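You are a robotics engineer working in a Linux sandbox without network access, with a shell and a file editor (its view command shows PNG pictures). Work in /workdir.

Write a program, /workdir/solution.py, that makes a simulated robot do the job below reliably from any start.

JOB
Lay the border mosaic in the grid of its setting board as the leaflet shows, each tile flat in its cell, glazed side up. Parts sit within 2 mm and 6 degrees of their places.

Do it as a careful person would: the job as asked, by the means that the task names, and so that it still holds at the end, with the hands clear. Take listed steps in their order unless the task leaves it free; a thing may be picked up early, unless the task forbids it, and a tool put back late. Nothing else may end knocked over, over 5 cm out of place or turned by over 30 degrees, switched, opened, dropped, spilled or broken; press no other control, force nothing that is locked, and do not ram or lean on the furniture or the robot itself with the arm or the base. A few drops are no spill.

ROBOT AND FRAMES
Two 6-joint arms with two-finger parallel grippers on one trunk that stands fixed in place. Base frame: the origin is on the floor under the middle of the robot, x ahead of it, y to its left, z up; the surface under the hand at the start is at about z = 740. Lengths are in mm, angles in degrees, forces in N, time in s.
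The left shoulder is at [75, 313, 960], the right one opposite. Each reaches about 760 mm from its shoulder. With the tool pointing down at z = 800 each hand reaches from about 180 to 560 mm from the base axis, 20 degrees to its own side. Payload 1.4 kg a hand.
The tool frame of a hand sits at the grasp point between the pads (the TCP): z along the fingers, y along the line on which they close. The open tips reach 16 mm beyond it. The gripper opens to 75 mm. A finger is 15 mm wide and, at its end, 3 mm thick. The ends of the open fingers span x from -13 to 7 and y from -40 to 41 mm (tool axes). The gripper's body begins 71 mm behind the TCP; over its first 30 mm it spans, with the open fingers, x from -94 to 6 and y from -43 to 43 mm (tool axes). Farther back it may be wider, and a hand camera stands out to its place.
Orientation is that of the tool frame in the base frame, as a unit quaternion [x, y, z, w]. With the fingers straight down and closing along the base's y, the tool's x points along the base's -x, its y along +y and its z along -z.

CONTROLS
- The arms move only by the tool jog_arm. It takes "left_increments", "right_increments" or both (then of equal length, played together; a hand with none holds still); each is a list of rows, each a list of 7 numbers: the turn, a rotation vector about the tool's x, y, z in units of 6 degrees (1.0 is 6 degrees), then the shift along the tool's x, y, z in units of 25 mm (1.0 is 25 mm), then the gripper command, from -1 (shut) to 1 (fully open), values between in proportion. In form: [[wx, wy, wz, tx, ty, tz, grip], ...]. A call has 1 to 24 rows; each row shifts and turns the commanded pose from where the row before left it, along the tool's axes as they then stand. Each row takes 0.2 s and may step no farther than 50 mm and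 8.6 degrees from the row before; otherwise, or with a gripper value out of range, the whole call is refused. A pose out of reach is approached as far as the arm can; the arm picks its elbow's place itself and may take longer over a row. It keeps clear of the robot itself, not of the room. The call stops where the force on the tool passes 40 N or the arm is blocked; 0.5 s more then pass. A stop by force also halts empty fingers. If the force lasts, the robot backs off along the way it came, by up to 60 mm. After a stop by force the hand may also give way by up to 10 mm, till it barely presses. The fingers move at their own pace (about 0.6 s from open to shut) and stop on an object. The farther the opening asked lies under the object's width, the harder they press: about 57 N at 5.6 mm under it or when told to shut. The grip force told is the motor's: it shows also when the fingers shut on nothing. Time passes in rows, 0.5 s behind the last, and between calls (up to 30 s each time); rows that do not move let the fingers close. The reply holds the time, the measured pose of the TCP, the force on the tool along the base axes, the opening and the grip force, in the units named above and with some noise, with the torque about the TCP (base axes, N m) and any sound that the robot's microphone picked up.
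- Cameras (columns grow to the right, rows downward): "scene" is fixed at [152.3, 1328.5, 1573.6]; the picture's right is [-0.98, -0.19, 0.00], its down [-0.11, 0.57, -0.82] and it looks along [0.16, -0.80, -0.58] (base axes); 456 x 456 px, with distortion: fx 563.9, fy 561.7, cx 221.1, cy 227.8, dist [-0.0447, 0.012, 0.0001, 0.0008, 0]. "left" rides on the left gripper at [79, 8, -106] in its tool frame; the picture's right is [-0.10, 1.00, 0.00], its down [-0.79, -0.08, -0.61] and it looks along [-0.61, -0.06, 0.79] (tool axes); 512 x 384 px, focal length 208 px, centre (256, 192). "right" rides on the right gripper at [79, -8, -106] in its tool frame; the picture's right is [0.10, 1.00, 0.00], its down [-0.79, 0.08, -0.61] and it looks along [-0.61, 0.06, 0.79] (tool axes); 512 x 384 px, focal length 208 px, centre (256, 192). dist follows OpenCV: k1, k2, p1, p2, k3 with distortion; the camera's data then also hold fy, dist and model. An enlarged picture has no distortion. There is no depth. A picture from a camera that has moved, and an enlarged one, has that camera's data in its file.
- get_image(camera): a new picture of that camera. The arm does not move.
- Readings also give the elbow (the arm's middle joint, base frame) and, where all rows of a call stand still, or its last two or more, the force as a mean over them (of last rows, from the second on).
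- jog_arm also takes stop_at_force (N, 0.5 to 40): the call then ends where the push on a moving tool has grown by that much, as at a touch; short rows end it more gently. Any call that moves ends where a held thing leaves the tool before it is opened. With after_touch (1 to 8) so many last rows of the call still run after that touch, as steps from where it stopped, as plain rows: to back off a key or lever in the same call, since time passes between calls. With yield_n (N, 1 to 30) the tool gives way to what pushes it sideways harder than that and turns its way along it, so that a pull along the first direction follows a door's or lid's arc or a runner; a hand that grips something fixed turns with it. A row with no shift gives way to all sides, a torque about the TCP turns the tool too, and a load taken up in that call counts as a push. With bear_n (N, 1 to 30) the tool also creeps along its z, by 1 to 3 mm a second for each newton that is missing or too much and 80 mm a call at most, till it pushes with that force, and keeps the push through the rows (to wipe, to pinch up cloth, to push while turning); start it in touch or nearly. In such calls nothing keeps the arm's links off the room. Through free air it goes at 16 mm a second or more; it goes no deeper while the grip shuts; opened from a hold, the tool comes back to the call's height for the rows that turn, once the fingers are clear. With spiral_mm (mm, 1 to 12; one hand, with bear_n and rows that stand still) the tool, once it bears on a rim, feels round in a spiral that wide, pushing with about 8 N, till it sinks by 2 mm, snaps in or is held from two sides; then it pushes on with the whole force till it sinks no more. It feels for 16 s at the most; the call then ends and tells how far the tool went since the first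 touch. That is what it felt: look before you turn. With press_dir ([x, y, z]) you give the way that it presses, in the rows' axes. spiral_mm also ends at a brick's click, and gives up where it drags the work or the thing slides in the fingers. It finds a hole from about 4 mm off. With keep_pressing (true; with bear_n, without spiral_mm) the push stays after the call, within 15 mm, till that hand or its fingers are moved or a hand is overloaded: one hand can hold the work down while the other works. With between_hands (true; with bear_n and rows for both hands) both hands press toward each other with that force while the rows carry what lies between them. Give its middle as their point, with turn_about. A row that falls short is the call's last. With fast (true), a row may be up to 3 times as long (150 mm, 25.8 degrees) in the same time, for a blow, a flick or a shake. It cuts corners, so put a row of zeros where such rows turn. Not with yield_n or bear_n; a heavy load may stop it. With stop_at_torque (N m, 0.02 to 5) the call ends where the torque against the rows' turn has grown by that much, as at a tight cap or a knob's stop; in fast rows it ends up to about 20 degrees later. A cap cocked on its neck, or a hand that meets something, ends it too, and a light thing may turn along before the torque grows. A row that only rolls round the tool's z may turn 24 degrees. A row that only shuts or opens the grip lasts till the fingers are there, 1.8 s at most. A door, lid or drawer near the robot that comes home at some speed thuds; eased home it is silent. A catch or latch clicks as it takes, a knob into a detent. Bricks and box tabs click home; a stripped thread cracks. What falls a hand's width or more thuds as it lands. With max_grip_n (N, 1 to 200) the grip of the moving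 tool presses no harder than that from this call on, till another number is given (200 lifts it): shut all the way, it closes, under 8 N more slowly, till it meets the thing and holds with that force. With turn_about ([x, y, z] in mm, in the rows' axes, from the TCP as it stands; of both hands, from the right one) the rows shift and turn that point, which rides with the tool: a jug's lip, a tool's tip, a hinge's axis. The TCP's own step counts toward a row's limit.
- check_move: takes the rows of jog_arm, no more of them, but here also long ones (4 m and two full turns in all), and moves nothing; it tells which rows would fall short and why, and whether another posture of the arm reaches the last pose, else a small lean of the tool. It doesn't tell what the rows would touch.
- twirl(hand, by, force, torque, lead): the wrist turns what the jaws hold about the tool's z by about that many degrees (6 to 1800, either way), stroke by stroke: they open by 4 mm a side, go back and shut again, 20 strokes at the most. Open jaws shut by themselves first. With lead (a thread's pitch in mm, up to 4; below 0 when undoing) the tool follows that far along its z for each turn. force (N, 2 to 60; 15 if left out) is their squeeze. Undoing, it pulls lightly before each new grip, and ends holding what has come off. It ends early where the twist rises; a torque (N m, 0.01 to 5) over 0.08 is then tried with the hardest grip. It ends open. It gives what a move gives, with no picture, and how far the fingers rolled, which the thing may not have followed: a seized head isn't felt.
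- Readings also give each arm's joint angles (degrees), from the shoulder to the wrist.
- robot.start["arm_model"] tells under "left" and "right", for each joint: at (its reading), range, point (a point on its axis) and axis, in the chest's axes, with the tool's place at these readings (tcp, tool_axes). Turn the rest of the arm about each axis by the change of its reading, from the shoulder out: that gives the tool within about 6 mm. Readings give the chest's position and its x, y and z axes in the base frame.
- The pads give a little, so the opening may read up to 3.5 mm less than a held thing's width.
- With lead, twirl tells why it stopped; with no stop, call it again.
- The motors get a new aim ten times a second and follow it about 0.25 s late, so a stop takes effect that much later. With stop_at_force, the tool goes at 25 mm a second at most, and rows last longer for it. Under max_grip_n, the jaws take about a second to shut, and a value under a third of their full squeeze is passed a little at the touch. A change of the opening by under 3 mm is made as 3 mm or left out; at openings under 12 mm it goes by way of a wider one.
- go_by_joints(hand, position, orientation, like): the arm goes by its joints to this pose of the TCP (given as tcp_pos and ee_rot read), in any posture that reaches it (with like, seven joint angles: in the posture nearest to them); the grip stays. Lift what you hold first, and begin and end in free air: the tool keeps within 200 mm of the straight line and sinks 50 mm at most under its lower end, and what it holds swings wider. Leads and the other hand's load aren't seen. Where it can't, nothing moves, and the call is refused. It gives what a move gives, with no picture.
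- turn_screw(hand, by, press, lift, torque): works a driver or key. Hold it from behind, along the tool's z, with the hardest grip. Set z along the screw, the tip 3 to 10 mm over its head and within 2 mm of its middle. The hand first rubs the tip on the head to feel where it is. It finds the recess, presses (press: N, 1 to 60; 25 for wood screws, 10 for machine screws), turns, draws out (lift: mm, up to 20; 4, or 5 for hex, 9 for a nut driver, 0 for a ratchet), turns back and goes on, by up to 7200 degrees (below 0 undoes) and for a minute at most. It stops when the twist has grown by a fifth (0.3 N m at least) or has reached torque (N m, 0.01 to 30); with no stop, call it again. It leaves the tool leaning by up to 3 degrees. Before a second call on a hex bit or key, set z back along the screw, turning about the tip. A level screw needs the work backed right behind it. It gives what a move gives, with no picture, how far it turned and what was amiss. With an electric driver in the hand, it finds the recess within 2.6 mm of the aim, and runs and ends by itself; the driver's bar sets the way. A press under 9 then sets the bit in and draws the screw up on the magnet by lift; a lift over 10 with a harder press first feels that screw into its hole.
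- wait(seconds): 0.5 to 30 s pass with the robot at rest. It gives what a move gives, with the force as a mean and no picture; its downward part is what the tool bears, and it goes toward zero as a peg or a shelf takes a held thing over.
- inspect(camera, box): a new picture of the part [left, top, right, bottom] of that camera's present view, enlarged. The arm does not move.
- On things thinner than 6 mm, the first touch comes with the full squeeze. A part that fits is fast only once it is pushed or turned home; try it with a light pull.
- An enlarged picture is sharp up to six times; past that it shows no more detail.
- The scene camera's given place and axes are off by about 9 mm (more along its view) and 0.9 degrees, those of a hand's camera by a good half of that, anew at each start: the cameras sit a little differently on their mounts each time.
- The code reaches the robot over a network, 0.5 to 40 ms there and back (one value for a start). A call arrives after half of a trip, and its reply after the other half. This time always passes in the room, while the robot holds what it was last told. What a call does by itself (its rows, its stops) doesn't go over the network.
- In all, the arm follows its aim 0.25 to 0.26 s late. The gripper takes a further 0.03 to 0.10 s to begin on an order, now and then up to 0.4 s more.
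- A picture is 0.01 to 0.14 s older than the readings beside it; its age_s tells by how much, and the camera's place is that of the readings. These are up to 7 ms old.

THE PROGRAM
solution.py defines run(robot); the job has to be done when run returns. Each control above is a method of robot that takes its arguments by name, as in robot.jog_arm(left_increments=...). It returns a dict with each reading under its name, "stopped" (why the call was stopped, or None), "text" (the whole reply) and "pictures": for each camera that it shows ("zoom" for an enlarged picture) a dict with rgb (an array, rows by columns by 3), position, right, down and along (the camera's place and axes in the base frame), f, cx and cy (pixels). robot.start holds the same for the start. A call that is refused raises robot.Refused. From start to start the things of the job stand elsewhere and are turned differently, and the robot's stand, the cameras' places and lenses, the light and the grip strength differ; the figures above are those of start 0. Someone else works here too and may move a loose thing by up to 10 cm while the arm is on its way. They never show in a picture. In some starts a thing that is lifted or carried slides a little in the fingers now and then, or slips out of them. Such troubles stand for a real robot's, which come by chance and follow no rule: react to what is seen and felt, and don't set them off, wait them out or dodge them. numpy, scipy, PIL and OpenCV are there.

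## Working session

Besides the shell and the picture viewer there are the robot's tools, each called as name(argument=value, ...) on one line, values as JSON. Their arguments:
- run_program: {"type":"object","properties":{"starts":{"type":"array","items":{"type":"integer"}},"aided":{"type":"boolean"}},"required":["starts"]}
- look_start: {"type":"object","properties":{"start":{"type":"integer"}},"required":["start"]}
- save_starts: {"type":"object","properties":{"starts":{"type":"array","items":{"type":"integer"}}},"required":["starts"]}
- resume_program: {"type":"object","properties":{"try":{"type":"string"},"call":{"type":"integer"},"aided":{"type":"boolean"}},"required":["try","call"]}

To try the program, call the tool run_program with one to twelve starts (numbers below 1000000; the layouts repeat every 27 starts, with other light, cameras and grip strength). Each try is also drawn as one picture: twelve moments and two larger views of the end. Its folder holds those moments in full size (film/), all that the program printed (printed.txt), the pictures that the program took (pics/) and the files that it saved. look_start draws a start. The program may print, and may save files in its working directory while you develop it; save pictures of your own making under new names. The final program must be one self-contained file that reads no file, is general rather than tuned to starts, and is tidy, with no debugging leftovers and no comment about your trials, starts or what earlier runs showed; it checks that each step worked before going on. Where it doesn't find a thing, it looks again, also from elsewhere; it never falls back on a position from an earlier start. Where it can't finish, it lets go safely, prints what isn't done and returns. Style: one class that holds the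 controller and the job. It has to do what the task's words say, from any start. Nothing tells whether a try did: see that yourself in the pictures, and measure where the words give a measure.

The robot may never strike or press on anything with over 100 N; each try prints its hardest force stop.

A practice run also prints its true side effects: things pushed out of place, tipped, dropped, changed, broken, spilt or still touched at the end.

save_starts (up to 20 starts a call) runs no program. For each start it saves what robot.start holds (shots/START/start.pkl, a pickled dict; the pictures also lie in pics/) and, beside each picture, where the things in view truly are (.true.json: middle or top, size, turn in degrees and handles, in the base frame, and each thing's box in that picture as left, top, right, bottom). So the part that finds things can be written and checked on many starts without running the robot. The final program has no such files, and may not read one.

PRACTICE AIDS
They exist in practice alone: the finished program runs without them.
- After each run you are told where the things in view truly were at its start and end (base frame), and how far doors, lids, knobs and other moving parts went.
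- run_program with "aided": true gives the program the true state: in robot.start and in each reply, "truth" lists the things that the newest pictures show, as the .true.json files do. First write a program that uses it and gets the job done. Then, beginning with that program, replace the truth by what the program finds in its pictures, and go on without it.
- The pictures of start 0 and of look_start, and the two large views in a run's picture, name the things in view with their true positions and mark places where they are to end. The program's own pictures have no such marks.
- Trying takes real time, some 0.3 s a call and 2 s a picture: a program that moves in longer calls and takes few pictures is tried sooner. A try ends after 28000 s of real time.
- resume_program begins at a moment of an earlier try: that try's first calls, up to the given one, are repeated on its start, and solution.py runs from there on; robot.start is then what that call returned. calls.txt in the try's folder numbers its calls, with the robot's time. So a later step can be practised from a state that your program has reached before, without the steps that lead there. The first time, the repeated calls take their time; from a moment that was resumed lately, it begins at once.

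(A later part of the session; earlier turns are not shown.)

```bash
cd /workdir; head -c 29000 src/d_ctrl.py
```

```text
# ------------------------------------------------------------------------------------ the job

TABLE_Z = 740.0
MAP_SIZE, MAP_STEP = 300, 5.0
GRIP_FORCE = 30


class Trouble(Exception):
    """A step didn't work out."""


class MosaicSetter:
    """Drives both arms, keeps track of the board and the tiles, and lays the mosaic."""

    def __init__(self, robot):
        self.robot = robot
        self.arms = [make_arm(robot.start, side) for side in ("left", "right")]
        self.layer = self.helper = self.board = None
        self.board_views = []
        self.cells = make_cells()
        self.tiles = []
        self.bare = np.zeros((MAP_SIZE, MAP_SIZE), bool)
        self.relief = np.zeros((MAP_SIZE, MAP_SIZE))
        self.map = None

    # -------------------------------------------------------------------------------- moving

    def jog(self, arm, steps, **options):
        """Plays steps that are given in the tool's frame, and tells whether all of them ran."""
        grip = float(np.clip(2 * arm.opening / FULL_OPENING - 1, -1, 1))
        rows = [[*(v[3:] / 6).tolist(), *(v[:3] / 25).tolist(), grip] for v in map(to_vector, steps)]
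        for first in range(0, len(rows), 24):
            reply = self.robot.jog_arm(**{arm.side + "_increments": rows[first:first + 24]}, **options)
            arm.read, arm.width = read_pose(reply, arm.side), reply[arm.side + "_width"]
            arm.force = np.array(reply[arm.side + "_contact_force"])
            if reply["stopped"] or "short by" in reply["text"]:
                return False
        return True

    def move(self, arm, *goals, stride=45, **options):
        """Takes the tool through these poses on arcs round the arm's foot."""
        def polar(tool):
            offset = tool[:3, 3] - arm.base
            return np.array([norm(offset[:2]), heading(offset), offset[2]])

        steps, start = [], arm.read
        for goal in goals:
            goal = forward(arm, motor_joints(arm, goal))
            joints, places = [inverse(arm, start), inverse(arm, goal)], [polar(start), polar(goal)]
            count, excess = 0, 2
            while excess > 1:
                count = max(count + 1, int(count * excess))
                path = []
                for q, (r, bearing, z) in zip(np.linspace(*joints, count + 1), np.linspace(*places, count + 1)):
                    path.append(pose(forward(arm, q)[:3, :3], arm.base + apply(turn("z", bearing), [r, 0, z])))
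                leg = [inv(a) @ b for a, b in zip(path, path[1:])]
                excess = max(max(norm(v[:3]) / stride, norm(v[3:]) / 8.4) for v in map(to_vector, leg))
            steps += leg
            start = goal
        return self.jog(arm, steps, **options)

    def settle(self, arm, goal, tolerance=0.5, tries=4):
        """Nudges the tool on until the fingertips are where they should be."""
        for _ in range(tries):
            error = to_vector(inv(true_tool(arm)) @ goal)
            if norm(tip_of(goal) - tip_of(true_tool(arm))) < tolerance and norm(error[3:]) < 0.7:
                return True
            self.move(arm, true_tool(arm) @ from_vector(0.75 * error))
        return False

    def set_opening(self, arm, opening, **options):
        arm.opening = opening
        self.jog(arm, [np.eye(4)], **options)

    def travel(self, arm, goal):
        """Takes the tool to a pose over board and tiles, and turns it only where there is room."""
        def raised(tool):
            return shift(z=max(self.carry_z - tip_of(tool)[2], 0)) @ tool

        def in_the_clear(tool):
            offset = tool[:2, 3] - arm.base[:2]
            x, y = arm.base[:2] + unit(offset) * np.clip(norm(offset), 280, 430)
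            return pose(tool[:3, :3], [max(x, 270) if abs(y) < 540 else x, y, tool[2, 3]])

        start = true_tool(arm)
        way = [start, raised(start), in_the_clear(raised(start)), in_the_clear(raised(goal)), raised(goal), goal]
        step = to_vector(inv(way[1]) @ way[4])
        if norm(step[:3]) < 80 and norm(step[3:]) < 30:
            del way[2:4]
        if not self.move(arm, *[b for a, b in zip(way, way[1:]) if b is goal or abs(b - a).max() > 0.01]):
            raise Trouble("the way was blocked")

    def park(self, arm):
        self.travel(arm, self.station(arm, 40, 290, 930))

    def turn_to(self, arm):
        """Gets the other arm out of this arm's way."""
        for other in self.arms:
            if other is not arm and norm(other.read[:3, 3] - self.station(other, 40, 290, 930)[:3, 3]) > 60:
                self.park(other)

    @property
    def table_z(self):
        return TABLE_Z if self.board is None else self.board[2, 3] - BOARD_THICKNESS

    @property
    def carry_z(self):
        return self.table_z + BOARD_THICKNESS + 32

    def station(self, arm, bearing, radius, z, lean=0):
        """A pose that faces away from the arm's foot; bearings count towards the arm's own side."""
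        bearing *= np.sign(arm.base[1])
        return hand_pose([*apply(turn("z", bearing), [radius, 0, 0])[:2] + arm.base[:2], z], bearing, lean)

    # -------------------------------------------------------------------------------- looking

    def snap(self, arm, point=None, zoom=1):
        """A picture from the hand's camera, enlarged round a point in the room if one is given."""
        if point is None:
            picture = self.robot.get_image(camera=arm.side)["pictures"][arm.side]
        else:
            lens = self.robot.start["pictures"][arm.side]
            size = np.array(lens["rgb"].shape[1::-1])
            whole = Record(f=lens["f"], centre=np.array([lens["cx"], lens["cy"]]))
            half = size / 2 / zoom
            middle = np.clip(project(whole, apply(inv(true_tool(arm) @ true_mount(arm)), point)), half, size - half)
            box = np.r_[middle - half, middle + half].round().tolist()
            picture = self.robot.inspect(camera=arm.side, box=box)["pictures"]["zoom"]
        return Record(arm=arm, rgb=picture["rgb"].astype(np.float32), f=picture["f"], width=arm.width,
                      centre=np.array([picture["cx"], picture["cy"]]), read=camera_pose(picture) @ inv(arm.mount))

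    @staticmethod
    def eye(view):
        """Where the camera truly was for a picture."""
        return true_tool(view.arm, view.read) @ true_mount(view.arm)

    def calibrate(self):
        """Fits the board's pose and the errors of joints and cameras to all views of the board."""
        def misses(x):
            self.board = shift(*x[:3]) @ turn("z", x[3])
            parts = [[(x[2] - TABLE_Z - BOARD_THICKNESS) / 3]]
            for arm, errors in zip(self.arms, x[4:].reshape(2, 12)):
                arm.errors = errors
                parts.append(errors / [1, 2, 2, 3, 3, 3, 4, 4, 4, 0.4, 0.4, 0.4])
                for point, ray in arm.finger_marks:
                    local = apply(inv(true_mount(arm)), point)
                    parts.append((local[:2] - ray * local[2]) / 0.1)
            for view, seen in self.board_views:
                tool = self.board @ inv(seen) @ inv(true_mount(view.arm))
                parts.append(to_vector(inv(true_tool(view.arm, view.read)) @ tool) / [1, 1, 0.6, 0.2, 0.2, 0.2])
            return np.concatenate(parts)

        guess = np.r_[self.board[:3, 3], heading(self.board[:, 0]), self.arms[0].errors, self.arms[1].errors]
        return misses(least_squares(misses, guess, max_nfev=15).x)


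    def find_board(self):
        """Looks round with each hand until one of them has seen the whole grid."""
        for bearings, arm in product([(-15, 35), (-55, 85)], self.arms):
            self.turn_to(arm)
            for bearing in bearings:
                self.travel(arm, self.station(arm, bearing, 300, 940, 5))
                if self.close_in_on_board(self.snap(arm)):
                    return
        raise Trouble("the setting board wasn't found")

    def close_in_on_board(self, view):
        z = TABLE_Z + BOARD_THICKNESS
        for _ in range(3):
            points = backproject(view, self.eye(view), grid_pixels(view), z)[:, :2]
            if len(points) < 150:
                return False
            middle, size, angle = cv2.minAreaRect(points.astype(np.float32))
            arm = min(self.arms, key=lambda arm: norm(arm.base[:2] - middle))
            bearing, distance = heading(middle - arm.base[:2]), norm(middle - arm.base[:2])
            yaw = bearing + (angle + 90 * (size[0] > size[1]) - bearing + 90) % 180 - 90
            goal = hand_pose([*middle, z], yaw, max(distance - 350, 0) / 4) @ shift(15, 0, -165)
            if joint_room(arm, goal) < 0 or distance < 200:
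                return False
            self.turn_to(arm)
            self.travel(arm, goal)
            view = self.snap(arm)
            fit = find_grid(view, self.eye(view), z)
            if fit:
                self.layer, self.helper = arm, next(other for other in self.arms if other is not arm)
                self.board = level(self.eye(view) @ fit.pose, z)
                self.board_views.append((view, fit.pose))
                self.calibrate()
                return True
        return False

    def measure_fingers(self, arm, earlier):
        """Finds the open fingertips in the hand's camera; two pictures have to agree on them."""
        view = self.snap(arm, apply(true_tool(arm), [0, 0, 10]), 3.2)
        points = [np.array([5.3, side * (arm.width / 2 + 1.6), 14.7]) for side in (-1, 1)]
        pixels = [finger_apex(view, project(view, apply(inv(arm.mount), point)), 0.1 * view.f) for point in points]
        if all(pixel is not None for pixel in pixels):
            rays = (np.array(pixels) - view.centre) / view.f
            for other in earlier:
                if abs(rays - other).max() < 0.002:
                    arm.finger_marks = list(zip(points, (rays + other) / 2))
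            earlier.append(rays)

    def learn_arm(self, arm, count):
        """Looks at the board in several postures, to learn how far the arm's readings are off."""
        self.turn_to(arm)
        arm.opening = FULL_OPENING
        offset = self.board[:2, 3] - arm.base[:2]
        fingers, taken = [], 0
        for yaw, lean, aside, height in [(0, 15, 0, 110), (35, 5, 0, 90), (80, 0, -40, 60), (60, 25, 40, 80),
                                         (0, 0, 60, 50), (-40, 25, -50, 80), (-80, 0, 30, 60), (0, 0, -60, 50),
                                         (-20, 30, 0, 120), (20, 30, 0, 70)]:
            if taken >= count and arm.finger_marks:
                break
            for back in range(0, 400, 20):
                tip = self.board[:3, 3] + apply(turn("z", heading(offset)), [-back, aside, height + back / 5])
                facing = heading(offset) + yaw * max(1 - back / 400, 0)
                goal = hand_pose(tip + apply(turn("z", facing), [35 - lean, 0, 0]), facing, lean)
                if joint_room(arm, goal) > 8 and norm(tip_of(goal)[:2] - arm.base[:2]) < 480:
                    break
            self.travel(arm, goal)
            if not arm.finger_marks:
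                self.measure_fingers(arm, fingers)
            view = self.snap(arm)
            fit = search_ribs(view, inv(self.eye(view)) @ self.board, 10 if taken > 1 else 30)
            if fit and fit.matched > 120 and fit.share > 0.6:
                self.board_views.append((view, fit.pose))
                self.calibrate()
                taken += 1
        if taken < 2 or not arm.finger_marks:
            raise Trouble(f"the {arm.side} hand's camera couldn't be calibrated")
        arm.table_colour = table_colour(view.rgb, gripper_mask(view))

    # -------------------------------------------------------------------------------- the table

    def map_cells(self, points):
        return tuple(np.clip(apply(inv(self.map), points)[:, 1::-1] / MAP_STEP + 0.5, 0, MAP_SIZE - 1).astype(int).T)

    def observe(self, view):
        """Updates the loose tiles and the map of the bare table from a whole picture."""
        eye, blocked = self.eye(view), gripper_mask(view, 2)
        masks = classify(view, view.arm.table_colour, blocked)
        self.bare |= from_above(view, eye, masks["table"], self.map, self.bare.shape, MAP_STEP) > 0.9

        def range_to(point):
            return norm(point - eye[:3, 3])

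        def whole_in_view(tile):
            pixels = project(view, apply(inv(eye) @ tile.pose, at_height(inset(tile.kind.outline, -6), 6)))
            return in_picture(view, pixels, 1).all() and not sample(blocked, pixels).any()

        found = []
        for colour in {kind.colour for kind in KINDS}:
            _, _, stats, middles = cv2.connectedComponentsWithStats(masks[colour].astype(np.uint8))
            for pixels, middle in zip(stats[1:, 4], backproject(view, eye, middles[1:], self.table_z + 8)):
                area = pixels * range_to(middle) ** 2 / view.f ** 2
                if pixels < 12 or range_to(middle) > 1.8 * (eye[2, 3] - self.table_z) or not 200 < area < 8000 \
                        or outside(rectangle(*BOARD), self.board, middle) < 0:
                    continue
                for kind in (kind for kind in KINDS if kind.colour == colour):
                    tile = match_tile(view, eye, masks, kind, np.r_[middle[:2], self.table_z], 12)
                    tile.kind, tile.range = kind, range_to(middle)
                    if tile.score > 0.55 and tile.free > 0.55 and whole_in_view(tile):
                        found.append(tile)
        for old in [tile for tile in self.tiles if whole_in_view(tile)]:
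            if range_to(old.pose[:3, 3]) < 1.1 * old.range:
                self.tiles = [tile for tile in self.tiles if tile is not old]
        for new in sorted(found, key=lambda tile: -tile.score):
            rivals = [tile for tile in self.tiles if norm(tile.pose[:2, 3] - new.pose[:2, 3]) < 22]
            if all(tile.range > 1.05 * new.range for tile in rivals):
                self.tiles = [tile for tile in self.tiles if not any(tile is rival for rival in rivals)] + [new]
        self.raise_relief()

    def raise_relief(self):
        """Whatever hides the table behind the board is taken for a steep slope, as the leaflet is."""
        bare = cv2.morphologyEx(self.bare.astype(np.uint8), cv2.MORPH_CLOSE, np.ones((13, 13)))
        first = MAP_SIZE // 2 + int((BOARD[1] / 2 + 15) / MAP_STEP)
        columns = np.arange(first, MAP_SIZE)
        last_bare = np.maximum.accumulate(np.where(bare[:, first:], columns, 0), axis=1)
        self.relief[:, first:] = np.where(last_bare > 0, (columns - last_bare) * MAP_STEP * 1.8, 0)
        self.relief = cv2.dilate(self.relief, np.ones((7, 3)))

    def survey(self, enough):
        """Looks over the table with both hands until enough() holds."""
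        if self.map is None:
            away = heading(self.board[:, 1] * np.sign(self.board[:2, 1] @ (self.board[:2, 3] - self.layer.base[:2])))
            self.map = shift(*self.board[:2, 3], self.table_z) @ turn("z", away) @ shift(*[-MAP_SIZE * MAP_STEP / 2] * 2)
        near, far = (300, 940, 0), (430, 930, 22)
        for arm in sorted(self.arms, key=lambda arm: norm(arm.read[:2, 3] - self.board[:2, 3])):
            for bearing, ring in [(-45, near), (-45, far), (-5, far), (-5, near), (35, near), (35, far),
                                  (75, far), (75, near)]:
                goal = self.station(arm, bearing, *ring)
                if enough():
                    return
                if norm(apply(goal, [0, 0, 220])[:2] - self.board[:2, 3]) < 680:
                    self.turn_to(arm)
                    arm.opening = FULL_OPENING
                    self.travel(arm, goal)
                    self.observe(self.snap(arm))

    def clearance(self, points, margin, but=None):
        """The least height of points over what lies under them or within margin of that."""
        floor = self.table_z + self.relief[self.map_cells(points)]
        things = [(rectangle(*BOARD), self.board, 0), (rectangle(*GRID), self.board, RIB_HEIGHT)]
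        things += [(cell.kind.outline, self.board @ cell.tile, cell.kind.height)
                   for cell in self.cells if cell.tile is not None and cell is not but]
        things += [(tile.kind.outline, tile.pose, tile.kind.height) for tile in self.tiles if tile is not but]
        for outline, frame, height in things:
            if norm(frame[:2, 3] - points[0, :2]) < 150 + abs(outline).max():
                floor = np.where(outside(outline, frame, points) < margin, np.maximum(floor, frame[2, 3] + height), floor)
        in_trunk = (points[:, 0] < 165) & (abs(points[:, 1]) < 430) & (points[:, 2] > 820) & (points[:, 2] < 915)
        return -100 if in_trunk.any() else (points[:, 2] - floor).min()

    # -------------------------------------------------------------------------------- planning

    def reaches(self, arm, tool):
        """Whether the arm can work in this pose and come to it from above."""
        return joint_room(arm, tool) > 5 and joint_room(arm, shift(z=self.carry_z - tip_of(tool)[2]) @ tool) > 2

    def can_pick(self, arm, place, grasp, tile):
        tool = place @ grasp.pose
        return self.reaches(arm, tool) and self.clearance(apply(tool, grasp.opened), 4, tile) > 2

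    def ways_to_lay(self, kind):
        """For each grasp, the free cells in which the fingers have room to let go of the tile."""
        ways = []
        for grasp, cell, angle in product(GRASPS[kind.name], self.cells, kind.turns):
            if cell.kind is kind and cell.tile is None and grasp.lean <= 20:
                target = cell.pose @ turn("z", angle)
                tool = self.board @ target @ grasp.pose
                if self.reaches(self.layer, tool) and self.clearance(apply(tool, grasp.loosened), 1.5) > -5.5:
                    ways.append(Record(grasp=grasp, cell=cell, target=target))
        return ways

    def best_way(self, place, tile, ways):
        """The best of these ways for a tile that lies at this place."""
        if norm(place[:2, 3] - self.layer.base[:2]) > 620:
            return None
        return next((way for way in ways if self.can_pick(self.layer, place, way.grasp, tile)), None)

    def free_spots(self, tile):
        """Places on the bare table with room for this tile and the fingers, and well within the layer's reach."""
        room = cv2.distanceTransform(cv2.morphologyEx(self.bare.astype(np.uint8), cv2.MORPH_CLOSE, np.ones((13, 13))),
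                                     cv2.DIST_L2, 5) * MAP_STEP
        steps = np.arange(0, MAP_SIZE * MAP_STEP, 20)
        spots = apply(self.map, at_height(np.array(list(product(steps, steps))), 0))
        gap = np.minimum(room[self.map_cells(spots)] - 10, outside(rectangle(*BOARD), self.board, spots) - 10)
        for other in self.tiles:
            if other is not tile:
                gap = np.minimum(gap, outside(other.kind.outline, other.pose, spots))
        distance = norm(spots[:, :2] - self.layer.base[:2], axis=1)
        return spots[(gap > tile.kind.radius + 18) & (distance > 220) & (distance < 500)]

    def plan_ferry(self, tile, ways):
        """An arm, a grasp and a place to put a tile down at, from where it can be laid."""
        spots = self.free_spots(tile)
        effort = norm(spots - tile.pose[:3, 3], axis=1) + np.maximum(norm(spots - self.layer.base, axis=1) - 460, 0) * 2
        spots = spots[np.argsort(effort)][::2][:40]
        picks = [(arm, grasp) for grasp, arm in product(GRASPS[tile.kind.name], (self.layer, self.helper))
                 if grasp.height < 4 and self.can_pick(arm, tile.pose, grasp, tile)]
        upright = [way for way in ways if way.grasp.cost < ways[0].grasp.cost + 1]
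        for choice, (arm, grasp) in product((upright, ways), picks[:6]):
            for spot, angle in product(spots, (0, 30, -30, 60, -60, 90, -90, 120, -120, 150, -150, 180)):
                place = shift(*spot[:2], self.table_z) @ turn("z", heading(tile.pose[:, 0]) + angle)
                if self.can_pick(arm, place, grasp, tile) and all(
                        self.best_way(place @ turn("z", error), tile, choice) for error in (-8, 8)):
                    return arm, grasp, place
        return None

    # -------------------------------------------------------------------------------- handling

    def look_at(self, arm, point, yaw):
        """Updates the loose tiles round a point on the table."""
        bearing = heading(point - arm.base)
        for lean, facing in product((0, 10, 20, 30, 40, 50), (yaw, bearing)):
            goal = hand_pose(point, facing, lean) @ shift(-12, 0, -120)
            if joint_room(arm, goal) > 4 and self.clearance(apply(goal, gripper_points(FULL_OPENING)), 10) > 15:
                self.turn_to(arm)
                arm.opening = FULL_OPENING
                self.travel(arm, goal)
                self.observe(self.snap(arm))
                return True
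        return False

    def close_up(self, arm, kind, tile):
        """An enlarged picture of a tile, or of the near half of a long one."""
        towards_camera = true_tool(arm)[:3, 0] * (kind is PENCIL) * 30
        return self.snap(arm, apply(tile, [0, 0, kind.height / 2]) + towards_camera, 2.6)

    def locate(self, arm, tile):
        """Measures a loose tile's pose from close by."""
        view = self.close_up(arm, tile.kind, tile.pose)
        eye, blocked = self.eye(view), gripper_mask(view)
        guess = tile.pose
        if tile.kind is not PENCIL:
            match = match_tile(view, eye, classify(view, arm.table_colour, blocked), tile.kind, guess[:3, 3], 12)
            guess = min((match.pose @ turn("z", angle) for angle in tile.kind.turns),
                        key=lambda option: norm(to_vector(inv(tile.pose) @ option)[3:]))
            if match.score < 0.5:
                raise Trouble(f"the {tile.kind.name} isn't where it was")
        fit = fit_tile(view, tile.kind, inv(eye) @ guess, [1.8, 1.8, 1.2, 0.3, 0.3, 2.5], blocked)
        note("locate", view=view, kind=tile.kind, prior=inv(eye) @ guess, fit=fit.pose, table=self.table_z)  # debug
        log("   locate", to_vector(inv(tile.pose) @ eye @ fit.pose), fit.score)  # debug
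        if fit.score < 0.2:
            raise Trouble(f"the {tile.kind.name} isn't where it was")
        tile.pose = level(eye @ fit.pose, (eye @ fit.pose)[2, 3])

    def pick(self, arm, tile, grasp):
        """Takes a loose tile, and returns its pose in the hand."""
        above = shift(z=tile.kind.height + 7 - grasp.height)
        self.turn_to(arm)
        arm.opening = grasp.opening
        self.travel(arm, above @ tile.pose @ grasp.pose)
        self.locate(arm, tile)
        goal = tile.pose @ grasp.pose
        self.move(arm, above @ goal, goal, stride=8)
        self.settle(arm, goal, 0.8)
        if norm(tip_of(goal) - tip_of(true_tool(arm))) > 2.5:
            raise Trouble(f"the fingers didn't get down beside the {tile.kind.name}")
        self.set_opening(arm, 0, max_grip_n=GRIP_FORCE)
        log("   gripped", arm.width, "of", float(grasp.width), to_vector(inv(goal) @ true_tool(arm)))  # debug
        if not -4.5 < arm.width - grasp.width < 2:
            raise Trouble(f"the {tile.kind.name} wasn't gripped by its sides")
        self.tiles = [other for other in self.tiles if other is not tile]
        return inv(shift(z=tip_of(true_tool(arm))[2] - tip_of(goal)[2]) @ grasp.pose)

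    def let_go(self, arm, opening):
        self.set_opening(arm, opening)
        self.move(arm, shift(z=20) @ true_tool(arm), stride=10)

    def ferry(self, arm, tile, grasp, place):
        """Takes a tile to another place on the table."""
        self.pick(arm, tile, grasp)
        goal = shift(z=1.5) @ place @ grasp.pose
        self.travel(arm, shift(z=8) @ goal)
        self.move(arm, goal, stride=4)
        self.let_go(arm, grasp.opening)
        self.tiles.append(Record(kind=tile.kind, pose=place, range=np.inf))

    def measure(self, cell, guess, spread):
        """The poses of the board and of a tile at a cell, from one close picture."""
        view = self.close_up(self.layer, cell.kind, guess)
        eye, blocked = self.eye(view), gripper_mask(view, 0.3)
        seen = inv(eye) @ self.board
        laid = [(other.kind, other.tile) for other in self.cells if other.tile is not None and other is not cell]
        visible = sample(blocked, project(view, apply(seen, RIB_POINTS))) == 0
        for (kind, tile), side in product(laid + [(cell.kind, inv(self.board) @ guess)], (-0.8, 0.8)):
            foot = RIB_POINTS + side * np.cross(RIB_DIRECTIONS, [0, 0, 1]) - [0, 0, 1.2]
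            visible &= ~hidden_by(kind, tile, inv(seen)[:3, 3], foot)
        ribs = fit_ribs(view, seen, [2, 2, 0.8, 0.25, 0.25, 0.4], (4, 3, 2, 1, 1), visible, cell.pose[:3, 3])
        if not ribs or ribs.matched < 20:
            raise Trouble("the ribs of the grid weren't seen")
        fit = fit_tile(view, cell.kind, inv(eye) @ guess, spread, blocked,
                       [(kind, ribs.pose @ tile) for kind, tile in laid])
        note("measure", view=view, kind=cell.kind, prior=inv(eye) @ guess, spread=spread, fit=fit.pose, ribs=ribs.pose, seen=seen, cell=cell.pose, visible=visible, laid=[(k.name, t) for k, t in laid])  # debug
        log("   ribs", ribs.matched, float(ribs.share), to_vector(inv(seen @ cell.pose) @ ribs.pose @ cell.pose), "tile", to_vector(inv(guess) @ eye @ fit.pose), fit.score)  # debug
        return eye @ ribs.pose, eye @ fit.pose, fit.score

    def line_up(self, way, held, board, tolerance, tries, height=None):
        """Nudges the held tile until it is over its cell, and as low as ribs and neighbours allow."""
        arm, kind, target = self.layer, way.cell.kind, board @ way.target
        for attempt in range(tries + 1):
            tool = true_tool(arm)
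            tile = inv(target) @ tool @ held
            fingers = self.clearance(apply(self.board @ inv(board) @ target @ inv(level(tile, 0)) @ tile @ inv(held),
                                           way.grasp.loosened), 1.2, way.cell)
            lowest = apply(tile, kind.rings[0])[:, 2].min()
            rise = max(RIB_HEIGHT + 1.2 - lowest, 1.3 - fingers) if height is None else height - lowest
            if overhang(kind, tile) < tolerance and -1.2 < rise < 0.7:
                log("      lined up after", attempt, to_vector(tile), float(overhang(kind, tile)), "fingers", float(fingers))  # debug
                return attempt
            if attempt < tries:
                goal = target @ shift(z=rise) @ inv(level(tile, 0)) @ inv(target) @ tool
                gain = 1.0 if abs(rise) > 2 else 0.75
                self.move(arm, tool @ from_vector(gain * to_vector(inv(tool) @ goal)), stride=5)
        return tries

    def lay(self, tile, way):
        """Takes a tile to its cell and lets it go just over the ribs."""
        arm, cell = self.layer, way.cell
        held = self.pick(arm, tile, way.grasp)
        self.travel(arm, self.board @ way.target @ shift(z=17) @ inv(held))
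        spread = [1.0, 1.0, 1.0, 1.5, 1.5, 1.5]
        for attempt in range(8):
            board, seen, score = self.measure(cell, true_tool(arm) @ held, spread)
            held = inv(true_tool(arm)) @ seen
            if attempt == 0:
                self.line_up(way, held, board, 0.9, 3, 15)
            if self.line_up(way, held, board, 0.35, 0) == 0 and attempt and self.line_up(way, held, board, 0.35, 1) == 0:
                break
            self.line_up(way, held, board, 0.25, 9)
            spread = [0.4, 0.4, 0.4, 0.7, 0.7, 0.5]
        self.let_go(arm, way.grasp.width + 6)
        board, seen, score = self.measure(cell, board @ way.target, [0.7, 0.7, 1.5, 2.5, 2.5, 1.0])
        cell.tile = inv(board) @ seen
        log("LAID", cell.kind.name, to_vector(inv(way.target) @ cell.tile), apply(cell.tile, cell.kind.rings[0])[:, 2])  # debug

    def advance(self, kind):
        """Lays a tile of this kind, or else brings one to where it can be laid from."""
        ways = self.ways_to_lay(kind)
        if not any(tile.kind is kind for tile in self.tiles):
            self.survey(lambda: any(tile.kind is kind for tile in self.tiles))

        def effort(tile):
            way = self.best_way(tile.pose, tile, ways)
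            return (way.grasp.cost if way else 30) + min(norm(tile.pose[:3, 3] - arm.base) for arm in self.arms) / 200

        tile = min((tile for tile in self.tiles if tile.kind is kind), key=effort)
        way, point = self.best_way(tile.pose, tile, ways), tile.pose[:3, 3]
        arm = self.layer if way else min(self.arms, key=lambda arm: norm(point - arm.base))
        self.look_at(arm, point, heading(-(tile.pose @ way.grasp.pose)[:, 0] if way else point - arm.base))
        tile = min((tile for tile in self.tiles if tile.kind is kind), key=lambda tile: norm(tile.pose[:3, 3] - point))
        way = self.best_way(tile.pose, tile, ways)
        log("TILE", kind.name, to_vector(tile.pose)[[0, 1, 5]], "moved", tile.pose[:2, 3] - point[:2], way and (way.grasp.height, way.gras
```

```bash
cd /workdir; tail -c +28700 src/d_ctrl.py; cat dev/dbg.py dev/lib.py dev/e11.py; ls runs/011_start0 runs/011_start9
```

```text
tile = min((tile for tile in self.tiles if tile.kind is kind), key=lambda tile: norm(tile.pose[:3, 3] - point))
        way = self.best_way(tile.pose, tile, ways)
        log("TILE", kind.name, to_vector(tile.pose)[[0, 1, 5]], "moved", tile.pose[:2, 3] - point[:2], way and (way.grasp.height, way.grasp.lean, way.grasp.width))  # debug
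        if way:
            return self.lay(tile, way)
        plan = self.plan_ferry(tile, ways)
        log("FERRY", plan and (plan[0].side, plan[1].lean, to_vector(plan[2])[[0, 1, 5]]))  # debug
        if plan:
            return self.ferry(plan[0], tile, *plan[1:])
        raise Trouble("no plan")

    def prepare(self):
        self.find_board()
        self.learn_arm(self.layer, 8)
        self.learn_arm(self.helper, 4)
        log("calibrated", self.arms[0].errors, self.arms[1].errors, to_vector(self.board))  # debug
        self.survey(lambda: all(sum(tile.kind is kind for tile in self.tiles) >= len(places) for kind, places in STEPS))
        log("survey", [sum(tile.kind is kind for tile in self.tiles) for kind in KINDS])  # debug
        note("map", bare=self.bare.copy(), relief=self.relief.copy(), map=self.map, board=self.board, tiles=[(t.kind.name, t.pose) for t in self.tiles], errors=[a.errors for a in self.arms])  # debug

import pickle, time, builtins
np.set_printoptions(precision=2,suppress=True,linewidth=200)
NOTES=[];TRUTH={}
class Spy:
    def __init__(s,r): s.r=r;s.start=r.start;s.Refused=r.Refused;s.n=0;s.t=0;s.last=None;s.truth=r.start.get('truth')
    def __getattr__(s,name):
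        def f(**k):
            s.n+=1;r=getattr(s.r,name)(**k);s.t=r.get('time_s',s.t);s.last=r
            if r.get('truth'): s.truth=r['truth']
            if r.get('stopped') or 'short by' in r.get('text','') or 'sound' in r.get('text','').lower(): log('  !',name,r.get('stopped'),r['text'][-250:].replace('\n',' | '))
            NOTES.append(dict(tag='call',n=s.n,name=name,args=k,reply={a:b for a,b in r.items() if a!='pictures'}))
            return r
        return f
SPY=None;LINES=[]
def log(*a):
    LINES.append(f'{SPY.n:4d} {SPY.t:6.1f} '+' '.join(f'{x:.2f}' if isinstance(x,float) else str(x) for x in a))
def note(tag,**k):
    for a,b in k.items():
        if isinstance(b,Record) and hasattr(b,'rgb'): k[a]=dict(n=b.n,side=b.arm.side,f=b.f,centre=b.centre,read=b.read,width=b.width,errors=b.arm.errors.copy(),mount=b.arm.mount,eye=MosaicSetter.eye(b))
        elif isinstance(b,Record) and hasattr(b,'rings'): k[a]=b.name
    NOTES.append(dict(tag=tag,n=SPY.n,**k))
_snap=MosaicSetter.snap
def snap(self,*a,**k):
    v=_snap(self,*a,**k);v.n=SPY.n;return v
MosaicSetter.snap=snap
def run(robot):
    global SPY
    SPY=Spy(robot);t=time.time();c=time.process_time()
    try: main(SPY)
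    except Exception:
        import traceback;log(traceback.format_exc());print(traceback.format_exc()[-600:])
    finally:
        st={a:b for a,b in robot.start.items() if a!='pictures'};st['pictures']={a:{k:v for k,v in b.items() if k!='rgb'} for a,b in robot.start['pictures'].items()}
        pickle.dump(dict(start=st,notes=NOTES),open('notes.pkl','wb'));open('log.txt','w').write('\n'.join(LINES)+'\n')
        print('calls',SPY.n,'sim',SPY.t,'real',round(time.time()-t),'cpu',round(time.process_time()-c))
import glob,pickle,json,time,sys
for f in sorted(glob.glob('/workdir/src/[a-c]_*.py')): exec(compile(open(f).read(),f,'exec'))
np.set_printoptions(precision=2,suppress=True,linewidth=200)
def mkview(c): return Record(rgb=c['rgb'].astype(np.float32),f=c['f'],centre=np.array([c['cx'],c['cy']]),read=camera_pose(c))
from PIL import Image
class Run:
    def __init__(s,name):
        s.dir=glob.glob(f'/workdir/runs/{name}')[0];d=pickle.load(open(s.dir+'/notes.pkl','rb'));s.start=d['start'];s.notes=d['notes']
        fs=sorted([f for f in glob.glob(s.dir+'/pics/*.png') if not f.split('/')[-1].startswith('000')],key=lambda f:int(f.split('/')[-1].split('_')[0]))
        s.file=dict(zip([x['n'] for x in s.notes if x['tag']=='call' and x['name'] in('get_image','inspect')],fs))
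        s.arms={k:make_arm(s.start,k) for k in('left','right')}
    def get(s,*tags): return [x for x in s.notes if x['tag'] in tags]
    def view(s,x):
        d=x['view'] if 'view' in x else x
        v=Record(**d,rgb=np.array(Image.open(s.file[d['n']]).convert('RGB')).astype(np.float32),arm=s.arms[d['side']]);return v
def bright(rgb,k=1):
    im=(255*(np.clip(rgb,0,255)/255)**.7).astype(np.uint8)
    return im if k==1 else cv2.resize(im,None,fx=k,fy=k,interpolation=cv2.INTER_CUBIC if k>1 else cv2.INTER_AREA)
def grid(ims,cols,out='/workdir/pics/z.png'):
    h=max(i.shape[0] for i in ims);w=max(i.shape[1] for i in ims);W=np.zeros((h*((len(ims)+cols-1)//cols),w*cols,3),np.uint8)
    for k,i in enumerate(ims): W[k//cols*h:k//cols*h+i.shape[0],k%cols*w:k%cols*w+i.shape[1]]=i
    Image.fromarray(W).save(out)
def label(im,t,y=14): cv2.putText(im,str(t),(3,y),0,.5,(255,255,0),1,cv2.LINE_AA);return im
def draw_tile(im,v,kind,seen,k=1,col=(255,0,0)):
    P,D,H=tile_edges(kind,v,seen)
    for p,d,h in zip(P,D,H):
        a,b=(project(v,apply(seen,[p-d*h*.5,p+d*h*.5]))*k-.5)*16
        cv2.line(im,tuple(int(x) for x in a),tuple(int(x) for x in b),col,1,cv2.LINE_AA,4)
    return im
PAL=dict(table=(0,110,0),board=(120,100,100),rib=(255,100,0),white=(255,255,255),yellow=(255,255,0),blue=(0,80,255),grey=(0,255,255),black=(0,0,0))
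def paint(m):
    im=np.full(m['table'].shape+(3,),(255,0,255),np.uint8)
    for k in m: im[m[k]]=PAL.get(k,(150,75,0))
    return im
def main(robot):
    m=MosaicSetter(robot);m.prepare()
    _meas=m.measure;done=set()
    def meas(cell,guess,spread):
        r=_meas(cell,guess,spread)
        if cell.kind.name not in done:
            done.add(cell.kind.name);p=apply(r[1],[0,0,5])+true_tool(m.layer)[:3,0]*(55 if cell.kind is PENCIL else 8)
            v=m.snap(m.layer,p,6);note('shape',view=v,kind=cell.kind,fit=inv(m.eye(v))@r[1])
        return r
    m.measure=meas
    for kind,places in STEPS:
        for k in range(len(places)*2+1):
            if all(c.tile is not None for c in m.cells if c.kind is kind): break
            try: m.advance(kind)
            except Trouble as t:
                log('TROUBLE',t)
                if str(t)=='no plan': break
                for a in m.arms:
                    if a.opening==0: m.let_go(a,60)
    m.look_at(m.layer,m.board[:3,3],0)
    m.park(m.layer)
runs/011_start0:
calls.txt
film
film.png
log.txt
notes.pkl
pics
printed.txt
solution.py

runs/011_start9:
calls.txt
film
film.png
log.txt
notes.pkl
pics
printed.txt
solution.py
```

```bash
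cd /workdir; cut -c1-200 runs/011_start0/log.txt | head -150
```

```text
  48   44.8 calibrated [-0.66 -0.21  0.04 -2.55  1.97 -2.69  1.23 -0.01  5.44  0.16 -0.09 -0.  ] [ 0.85  0.96 -0.09 -3.35 -2.   -2.74  0.98  1.05 -5.66  0.36  0.12  0.13] [368.54 253.22 761.09   0.   
  73   73.6 survey [2, 4, 4, 2, 4, 5]
  76   78.8 TILE lozenge [ 487.08 -103.75   93.13] moved [2.44 6.47] None
  76   78.8 FERRY ('right', 0, array([338.76,  23.19,  93.13]))
  78   80.6    locate [ 3.54 -0.   -1.72  0.05  0.18 -0.22] 0.36
  84   86.2    gripped 35.00 of 36.02 [ 0.04 -0.61 -0.89 -0.16 -0.06 -0.01]
  91   98.5 TILE lozenge [342.7   21.86  93.13] moved [ 3.94 -1.33] (3.5, 0, np.float64(36.019817406657914))
  93  100.2    locate [ 0.45  0.69  0.22 -0.39 -0.4  -0.26] 0.42
  96  103.7    gripped 35.30 of 36.02 [ 1.27  1.5   1.24 -0.2   0.06 -0.21]
  98  106.4    ribs 176 0.95 [ 0.34  0.54 -0.92  0.03  0.06 -0.12] tile [ 0.08 -1.35  1.91  0.89  1.79 -0.21] 0.47
 100  107.3       lined up after 1 [ 0.56 -0.13 16.31  1.4   1.79 -0.21] 0.57 fingers 13.51
 103  110.0       lined up after 3 [0.06 0.15 5.31 1.38 1.8  0.15] 0.17 fingers 2.52
 104  110.0    ribs 178 1.00 [ 0.22  0.22  0.03  0.02  0.06 -0.08] tile [ 0.35  1.12  0.34 -0.6   0.69 -0.58] 0.56
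 115  117.4    ribs 176 1.00 [-0.35  0.02  0.2   0.    0.06  0.03] tile [-0.    0.25  0.3   0.07  0.26 -0.04] 0.55
 115  117.4       lined up after 0 [-0.02  0.01  4.98  0.72  2.63 -0.02] 0.03 fingers 1.53
 115  117.4       lined up after 0 [-0.02  0.01  4.98  0.72  2.63 -0.02] 0.03 fingers 1.53
 118  119.6    ribs 203 0.94 [ 0.18  0.14  0.77  0.06  0.03 -0.1 ] tile [ 0.14 -0.06  0.   -0.17 -0.61 -0.21] 0.50
 118  119.6 LAID lozenge [ 0.67  0.06 -0.57 -0.11 -0.64 -0.09] [-0.32 -0.63 -0.82 -0.51]
 120  122.4 TILE lozenge [663.24 497.46  17.46] moved [-8.89 -1.45] None
 120  122.4 FERRY None
 120  122.4 TROUBLE no plan
 122  126.5 TILE white corner [416.22  -7.67 -27.65] moved [ 0.26 -2.45] (3.5, 0, np.float64(30.49999999999743))
 124  128.1    locate [-0.57  0.93  2.16 -0.27 -0.67  0.77] 0.57
 126  130.8    gripped 29.50 of 30.50 [-0.56 -0.05 -0.55  0.06 -0.35  0.19]
 128  133.8    ribs 161 0.91 [ 0.43  0.03 -0.73  0.02  0.05 -0.07] tile [ 0.08  0.23  0.38  0.   -1.97  0.64] 0.67
 130  134.8       lined up after 1 [ 0.09  0.13 15.26 -0.51 -1.91  0.27] 0.19 fingers 15.71
 140  141.8    ribs 133 0.88 [ 0.51  0.14 -0.57  0.01  0.   -0.09] tile [ 0.01  0.06 -0.04  0.15 -0.04 -0.  ] 0.66
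 142  143.4       lined up after 1 [-0.3  -0.1   5.17 -0.44 -1.82  0.13] 0.22 fingers 5.61
 143  143.4    ribs 133 0.87 [ 0.21 -0.27 -0.44 -0.03 -0.01  0.05] tile [ 0.29 -0.27 -0.    0.08  0.11  0.12] 0.62
 143  143.4       lined up after 0 [ 0.3   0.04  5.04 -0.33 -1.7   0.11] 0.31 fingers 5.48
 143  143.4       lined up after 0 [ 0.3   0.04  5.04 -0.33 -1.7   0.11] 0.31 fingers 5.48
 146  145.8    ribs 186 0.91 [ 0.2  -0.26 -0.32  0.07  0.11 -0.01] tile [-0.97 -0.33 -0.2   0.54  2.79 -0.07] 0.53
 146  145.8 LAID white corner [-0.96 -0.33 -0.32  0.44  2.67 -0.02] [-0.2   0.58 -0.98 -0.75]
 148  150.7 TILE white corner [ 515.79  552.41 -136.02] moved [-1.5   1.71] (3.5, 10, np.float64(30.49999999999924))
 150  152.3    locate [1.92 0.3  3.01 0.05 0.18 3.66] 0.52
 155  157.2    gripped 29.80 of 30.50 [-0.33  0.19 -0.64  0.03 -0.36 -0.04]
 157  162.2    ribs 221 0.94 [-1.44 -0.65  0.04 -0.14  0.09 -0.18] tile [-2.88 -0.93  1.12  0.2   2.03  0.25] 0.64
 158  162.9       lined up after 1 [-0.05  0.02 15.27  0.66  1.96  0.04] 0.06 fingers 15.23
 167  169.9       lined up after 9 [ 0.08 -0.08  4.77  0.66  1.96  0.04] 0.10 fingers 4.73
 168  169.9    ribs 168 0.97 [-0.46 -0.35  0.14 -0.07  0.09 -0.02] tile [ 0.03 -0.15  0.05 -0.06  0.35  0.11] 0.60
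 176  175.8       lined up after 7 [ 0.21 -0.08  4.53  0.47  2.22  0.16] 0.24 fingers 4.51
 177  175.8    ribs 170 0.98 [-0.6  -0.69 -0.15 -0.08  0.06 -0.04] tile [ 0.05 -0.31  0.    0.02  0.03  0.15] 0.62
 178  176.6       lined up after 1 [0.2  0.05 4.92 0.49 2.28 0.33] 0.26 fingers 4.89
 188  183.2    ribs 171 0.97 [-1.4  -0.8   0.02 -0.11  0.04 -0.13] tile [-0.07  0.22 -0.18 -0.39 -0.33  0.09] 0.60
 188  183.2       lined up after 0 [0.28 0.09 4.69 0.12 1.97 0.35] 0.35 fingers 4.81
 188  183.2       lined up after 0 [0.28 0.09 4.69 0.12 1.97 0.35] 0.35 fingers 4.81
 191  185.3    ribs 210 0.95 [-0.61 -0.48  0.34 -0.13  0.04 -0.03] tile [-0.11 -0.11 -0.16  0.26  0.57  0.44] 0.51
 191  185.3 LAID white corner [-0.91 -0.42 -0.48  0.27  0.57  0.34] [-0.4  -0.33 -0.66 -0.52]
 193  190.3 TILE white corner [ 568.31  477.43 -128.8 ] moved [-1.4   0.43] (3.5, 20, np.float64(30.49999999999924))
 195  191.9    locate [-2.91  1.25 -1.29  0.2   0.68  0.64] 0.54
 201  197.6    gripped 29.50 of 30.50 [-0.63 -0.13 -0.85  0.    0.02 -0.06]
 203  202.9    ribs 211 0.95 [-1.45  0.13 -0.12 -0.04  0.28 -0.12] tile [-0.48  0.71  1.02 -0.3   0.87  0.72] 0.56
 205  204.7       lined up after 2 [-0.91 -0.48 16.17 -0.45  0.16 -0.  ] 0.48 fingers 16.74
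 215  211.6    ribs 191 0.94 [-1.02 -0.17 -0.02 -0.09  0.25  0.  ] tile [-0.11  0.13 -0.26 -0.03 -0.26 -0.41] 0.50
 226  219.0    ribs 205 0.90 [-2.03  0.13  0.24 -0.09  0.24 -0.15] tile [-0.19  0.01  0.02  0.18  0.04 -0.06] 0.51
 226  219.0       lined up after 0 [ 0.04  0.17  4.35 -0.43  0.07  0.01] 0.17 fingers 5.08
 226  219.0       lined up after 0 [ 0.04  0.17  4.35 -0.43  0.07  0.01] 0.17 fingers 5.08
 229  221.4    ribs 252 0.90 [-1.29 -0.07  0.24 -0.15  0.26 -0.  ] tile [ 0.7  -0.36 -0.57 -1.94 -5.9  -1.15] 0.53
 229  221.4 LAID white corner [-0.04 -0.15 -0.57 -1.89 -5.92 -1.3 ] [-1.08 -2.38  1.1   0.13]
 232  229.4 TILE white corner [549.01 -18.34 -56.55] moved [1.73 3.18] None
 232  229.4 FERRY ('left', 30, array([378.76,  23.23, -56.55]))
 235  237.6    locate [10.12  1.59 -1.35  0.02 -0.01  1.07] 0.50
 241  243.4    gripped 29.50 of 30.50 [-1.68 -1.34 -0.51 -0.11 -0.11 -0.13]
 247  250.5 TILE white corner [374.84  30.49 -56.55] moved [-3.92  7.26] (3.5, 0, np.float64(30.49999999999743))
 249  252.2    locate [-0.56  0.41  1.47 -0.24 -0.42 -0.07] 0.54
 254  257.2    gripped 29.80 of 30.50 [ 0.07  0.1  -1.01  0.32  0.05  0.27]
 256  259.1    ribs 166 0.99 [ 0.46 -0.55 -0.48 -0.04 -0.15 -0.12] tile [ 0.75  0.29  1.82 -0.35 -2.5   0.48] 0.66
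 269  268.3    ribs 145 0.99 [ 1.13 -0.87  0.66  0.08 -0.25 -0.2 ] tile [ 0.06 -0.17 -0.6  -0.24  0.58 -0.2 ] 0.65
 270  269.1       lined up after 1 [ 0.21  0.23  4.07 -0.66 -1.59 -0.12] 0.25 fingers 4.28
 270  269.1       lined up after 0 [ 0.21  0.23  4.07 -0.66 -1.59 -0.12] 0.25 fingers 4.28
 271  269.1    ribs 146 0.99 [ 1.2  -0.84  0.46  0.06 -0.26 -0.23] tile [-0.17  0.02 -0.15 -0.16 -0.05 -0.08] 0.68
 271  269.1       lined up after 0 [-0.03  0.21  4.13 -0.79 -1.64 -0.17] 0.21 fingers 4.49
 271  269.1       lined up after 0 [-0.03  0.21  4.13 -0.79 -1.64 -0.17] 0.21 fingers 4.49
 274  271.3    ribs 172 0.91 [ 1.34 -1.33  0.35 -0.   -0.11 -0.2 ] tile [-0.61 -1.26  1.08  0.18 -1.45  0.25] 0.60
 274  271.3 LAID white corner [-0.76 -0.78  1.19  0.25 -1.6   0.21] [1.28 0.54 1.47 1.6 ]
 277  277.5 TILE yellow corner [322.91 498.48 -78.22] moved [-0.    0.82] (6.5, 0, np.float64(30.49999999999755))
 279  278.8    locate [ 0.4  -0.25  0.43 -0.04  0.51  0.74] 0.48
 285  284.2    gripped 29.50 of 30.50 [-0.78 -0.85  0.31  0.12 -0.25  0.05]
 287  286.4    ribs 145 0.99 [-0.52 -0.07 -0.4   0.05  0.11  0.06] tile [ 0.32 -0.28  0.14 -0.11  1.47  0.33] 0.64
 289  287.2       lined up after 1 [ 0.27 -0.67 15.16 -0.26  1.34  0.47] 0.66 fingers 10.58
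 290  288.1       lined up after 1 [ 0.21 -0.16  6.34 -0.19  1.27 -0.02] 0.21 fingers 1.74
 291  288.1    ribs 118 1.00 [-0.66 -0.29 -0.51 -0.04 -0.02  0.05] tile [-0.16  0.02  0.18 -0.44  0.18  0.01] 0.61
 291  288.1       lined up after 0 [ 0.21  0.06  6.63 -0.55  1.58  0.01] 0.21 fingers 1.82
 291  288.1       lined up after 0 [ 0.21  0.06  6.63 -0.55  1.58  0.01] 0.21 fingers 1.82
 294  290.5    ribs 149 0.91 [-0.81 -0.35 -0.14  0.04  0.08  0.1 ] tile [-0.62 -0.3   0.11  0.76 -1.64 -0.13] 0.52
 294  290.5 LAID yellow corner [-0.48 -0.24 -0.26  0.68 -1.75 -0.17] [-0.46 -0.1   0.27 -0.76]
 296  293.4 TILE yellow corner [ 368.69  599.46 -107.12] moved [0.04 0.85] (6.5, 0, np.float64(30.49999999999755))
 298  294.9    locate [ 0.83  0.03  2.07 -0.09  0.68 -0.37] 0.56
 304  300.4    gripped 29.80 of 30.50 [ 0.67 -0.37  0.48 -0.    0.05  0.28]
 306  305.5    ribs 147 0.98 [-0.53 -0.28 -0.48 -0.14 -0.06 -0.14] tile [-2.45  0.28  0.47  1.27  1.61 -0.4 ] 0.65
 307  306.3       lined up after 1 [ 0.57 -0.01 16.41  1.54  1.7   0.35] 0.67 fingers 11.31
 310  308.9       lined up after 3 [-0.15  0.16  5.83  1.55  1.69 -0.14] 0.20 fingers 0.73
 311  308.9    ribs 110 0.96 [-0.77 -0.5  -0.46 -0.11 -0.04 -0.15] tile [-0.27 -0.5  -0.14  0.08  0.02 -0.26] 0.62
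 311  308.9       lined up after 0 [-0.19 -0.12  5.66  1.59  1.7  -0.39] 0.32 fingers 0.73
 311  308.9       lined up after 0 [-0.19 -0.12  5.66  1.59  1.7  -0.39] 0.32 fingers 0.73
 314  311.0    ribs 136 0.91 [-0.77 -0.39 -0.08 -0.08 -0.02 -0.14] tile [-0.57 -0.07  0.02  0.83 -1.97 -0.09] 0.54
 314  311.0 LAID yellow corner [-0.58 -0.17 -0.35  0.8  -1.99 -0.11] [-0.58 -0.17  0.25 -0.91]
 316  315.9 TILE yellow corner [448.02 669.02 -27.65] moved [1.33 0.51] (6.5, 0, np.float64(30.49999999999755))
 318  320.7    locate [  0.63 -15.41   0.41  -0.01   0.05  -3.12] 0.41
 323  325.4 TROUBLE the fingers didn't get down beside the yellow corner
 325  330.1 TILE yellow corner [439.82 656.02 -34.87] moved [-1.61  0.94] (6.5, 0, np.float64(30.49999999999755))
 327  334.4    locate [-1.09 -4.09  2.36  0.06  0.34  2.86] 0.40
 333  340.1    gripped 29.80 of 30.50 [-0.11 -0.01  0.13 -0.04 -0.12 -0.03]
 336  347.9    ribs 143 0.87 [-0.64  0.4  -0.54  0.07  0.08 -0.11] tile [-2.36 -0.15  0.91  1.03  1.28 -0.88] 0.61
 337  348.8       lined up after 1 [ 0.62  0.58 15.57  0.59  1.31 -0.08] 0.63 fingers 10.75
 343  353.3       lined up after 6 [0.01 0.16 5.93 0.75 1.33 0.17] 0.20 fingers 1.05
 344  353.3    ribs 110 0.87 [-0.5   0.43 -0.5  -0.02  0.07 -0.07] tile [-0.2   0.22 -0.17 -0.18  0.16  0.23] 0.62
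 351  358.5       lined up after 6 [ 0.19  0.15  6.36  0.67  1.48 -0.22] 0.24 fingers 1.61
 352  358.5    ribs 112 0.86 [-0.57  0.36 -0.43 -0.07  0.04 -0.09] tile [-0.19 -0.22 -0.09  0.5  -0.06 -0.22] 0.61
 352  358.5       lined up after 0 [ 0.07 -0.01  6.2   1.22  1.44 -0.43] 0.16 fingers 1.52
 352  358.5       lined up after 0 [ 0.07 -0.01  6.2   1.22  1.44 -0.43] 0.16 fingers 1.52
 355  360.6    ribs 155 0.83 [-1.05  0.56 -0.13  0.02  0.06 -0.21] tile [-0.98  1.02  0.89 -0.9   1.97 -0.09] 0.62
 355  360.6 LAID yellow corner [-0.49  0.83  0.59 -0.98  1.95  0.03] [ 0.88  0.48 -0.05  1.09]
 357  363.8 TILE yellow corner [590.95 172.85 -49.32] moved [ 2.84 -1.99] None
 357  363.8 FERRY None
 357  363.8 TROUBLE no plan
 359  370.2 TILE wide bar [347.94 668.46  84.27] moved [1.   1.68] (3.5, 0, np.float64(63.99999999999745))
 361  371.4    locate [ 0.77  1.17  2.58 -0.13 -0.48  0.16] 0.42
 365  375.4    gripped 63.10 of 64.00 [ 0.05 -0.61  0.53  0.01 -0.11  0.08]
 368  381.5    ribs 73 0.99 [ 0.82  0.91 -0.52  0.11  0.09 -0.11] tile [ 1.76  0.89  1.35 -0.05 -1.66 -0.  ] 0.61
 370  382.3       lined up after 1 [ 0.35 -0.22 15.41 -0.52 -2.02 -0.02] 0.36 fingers 13.69
 372  384.2       lined up after 2 [ 0.05 -0.14  4.81 -0.6  -1.94 -0.18] 0.18 fingers 3.04
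 373  384.2    ribs 45 0.98 [ 0.17  0.68 -0.01  0.02 -0.   -0.1 ] tile [ 0.06 -0.1   0.06  0.13 -0.49  0.17] 0.63
 374  385.0       lined up after 1 [-0.07  0.07  4.67 -0.39 -2.33  0.06] 0.09 fingers 2.91
 374  385.0       lined up after 0 [-0.07  0.07  4.67 -0.39 -2.33  0.06] 0.09 fingers 2.91
 375  385.0    ribs 45 1.00 [-0.23  0.61 -0.08  0.01 -0.   -0.01] tile [ 0.3  -0.02  0.07  0.24  0.02  0.07] 0.61
 378  387.2       lined up after 2 [ 0.12  0.04  4.74 -0.08 -2.38 -0.04] 0.13 fingers 2.94
 379  387.2    ribs 44 1.00 [ 0.12  0.84  0.01  0.02  0.   -0.06] tile [-0.25  0.12  0.24 -0.42  0.22 -0.16] 0.59
 386  392.4       lined up after 6 [ 0.    0.03  4.22 -0.24 -2.09  0.16] 0.08 fingers 2.37
 387  392.4    ribs 44 1.00 [ 0.39  0.6  -0.22  0.04  0.   -0.16] tile [-0.07 -0.12 -0.58  0.14 -0.28  0.02] 0.64
 398  399.8    ribs 44 1.00 [ 0.02  1.05 -0.18  0.02  0.01 -0.11] tile [ 0.2   0.23  0.19 -0.    0.19 -0.02] 0.63
 407  406.4       lined up after 8 [ 0.17 -0.17  4.37 -0.36 -2.26 -0.1 ] 0.22 fingers 2.73
 408  406.4    ribs 44 1.00 [-0.05  0.53 -0.31  0.01  0.01 -0.04] tile [-0.16 -0.13  0.01  0.18 -0.14  0.08] 0.58
 408  406.4       lined up after 0 [ 0.08  0.21  4.5  -0.17 -2.4  -0.08] 0.23 fingers 2.87
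 408  406.4       lined up after 0 [ 0.08  0.21  4.5  -0.17 -2.4  -0.08] 0.23 fingers 2.87
 411  408.9    ribs 62 0.97 [ 0.68  0.68  0.08  0.03  0.13 -0.1 ] tile [ 1.2  -0.07  0.17 -0.19 -0.68 -0.47] 0.48
 411  408.9 LAID wide bar [ 0.47 -0.23 -0.21 -0.21 -0.81 -0.41] [-0.27  0.07 -0.16 -0.5 ]
 413  412.9 TILE wide bar [ 313.39 -131.17   84.27] moved [-1.35  0.59] (3.5, 10, np.float64(63.99999999999745))
 415  414.2    locate [-1.94  1.63  1.66  0.17 -0.79  2.97] 0.55
 420  418.9    gripped 63.10 of 64.00 [ 0.52 -0.63  0.85 -0.15  0.25 -0.2 ]
 423  425.4    ribs 119 0.88 [-1.4  -0.7  -0.51  0.01 -0.02  0.1 ] tile [-1.74 -1.39 -0.13  0.23  2.21 -0.3 ] 0.68
 425  426.9       lined up after 2 [ 0.21  0.4  15.16  0.33  2.13 -0.15] 0.43 fingers 14.80
 435  433.9    ribs 126 0.85 [-0.86 -0.79 -0.44 -0.1   0.14  0.09] tile [ 0.63  0.2  -0.45  0.1   0.72  0.06] 0.47
 436  434.7       lined up after 1 [-0.15  0.25  4.4   0.38  2.69 -0.06] 0.26 fingers 4.56
 437  435.5       lined up after 1 [-0.05 -0.11  4.68  0.22  2.68 -0.05] 0.12 fingers 4.79
 438  435.5    ribs 123 0.85 [-0.79 -0.61 -0.18 -0.07  0.11  0.07] tile [ 0.25 -0.04  0.2   0.18 -0.02 -0.13] 0.47
 441  437.7       lined up after 2 [-0.17  0.    4.93  0.46  2.78 -0.02] 0.17 fingers 4.89
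 442  437.7    ribs 119 0.83 [-1.   -0.45 -0.33 -0.04  0.1   0.11] tile [ 0.08 -0.21  0.22 -0.04  2.38  0.04] 0.46
 453  445.1    ribs 117 0.82 [-0.06 -0.85 -0.35 -0.06  0.1  -0.05] tile [ 0.05  0.31 -0.04 -0.06  0.29 -0.07] 0.48
 460  450.3       lined up after 6 [ 0.05 -0.05  5.67  0.33  5.45 -0.24] 0.14 fingers 5.43
```

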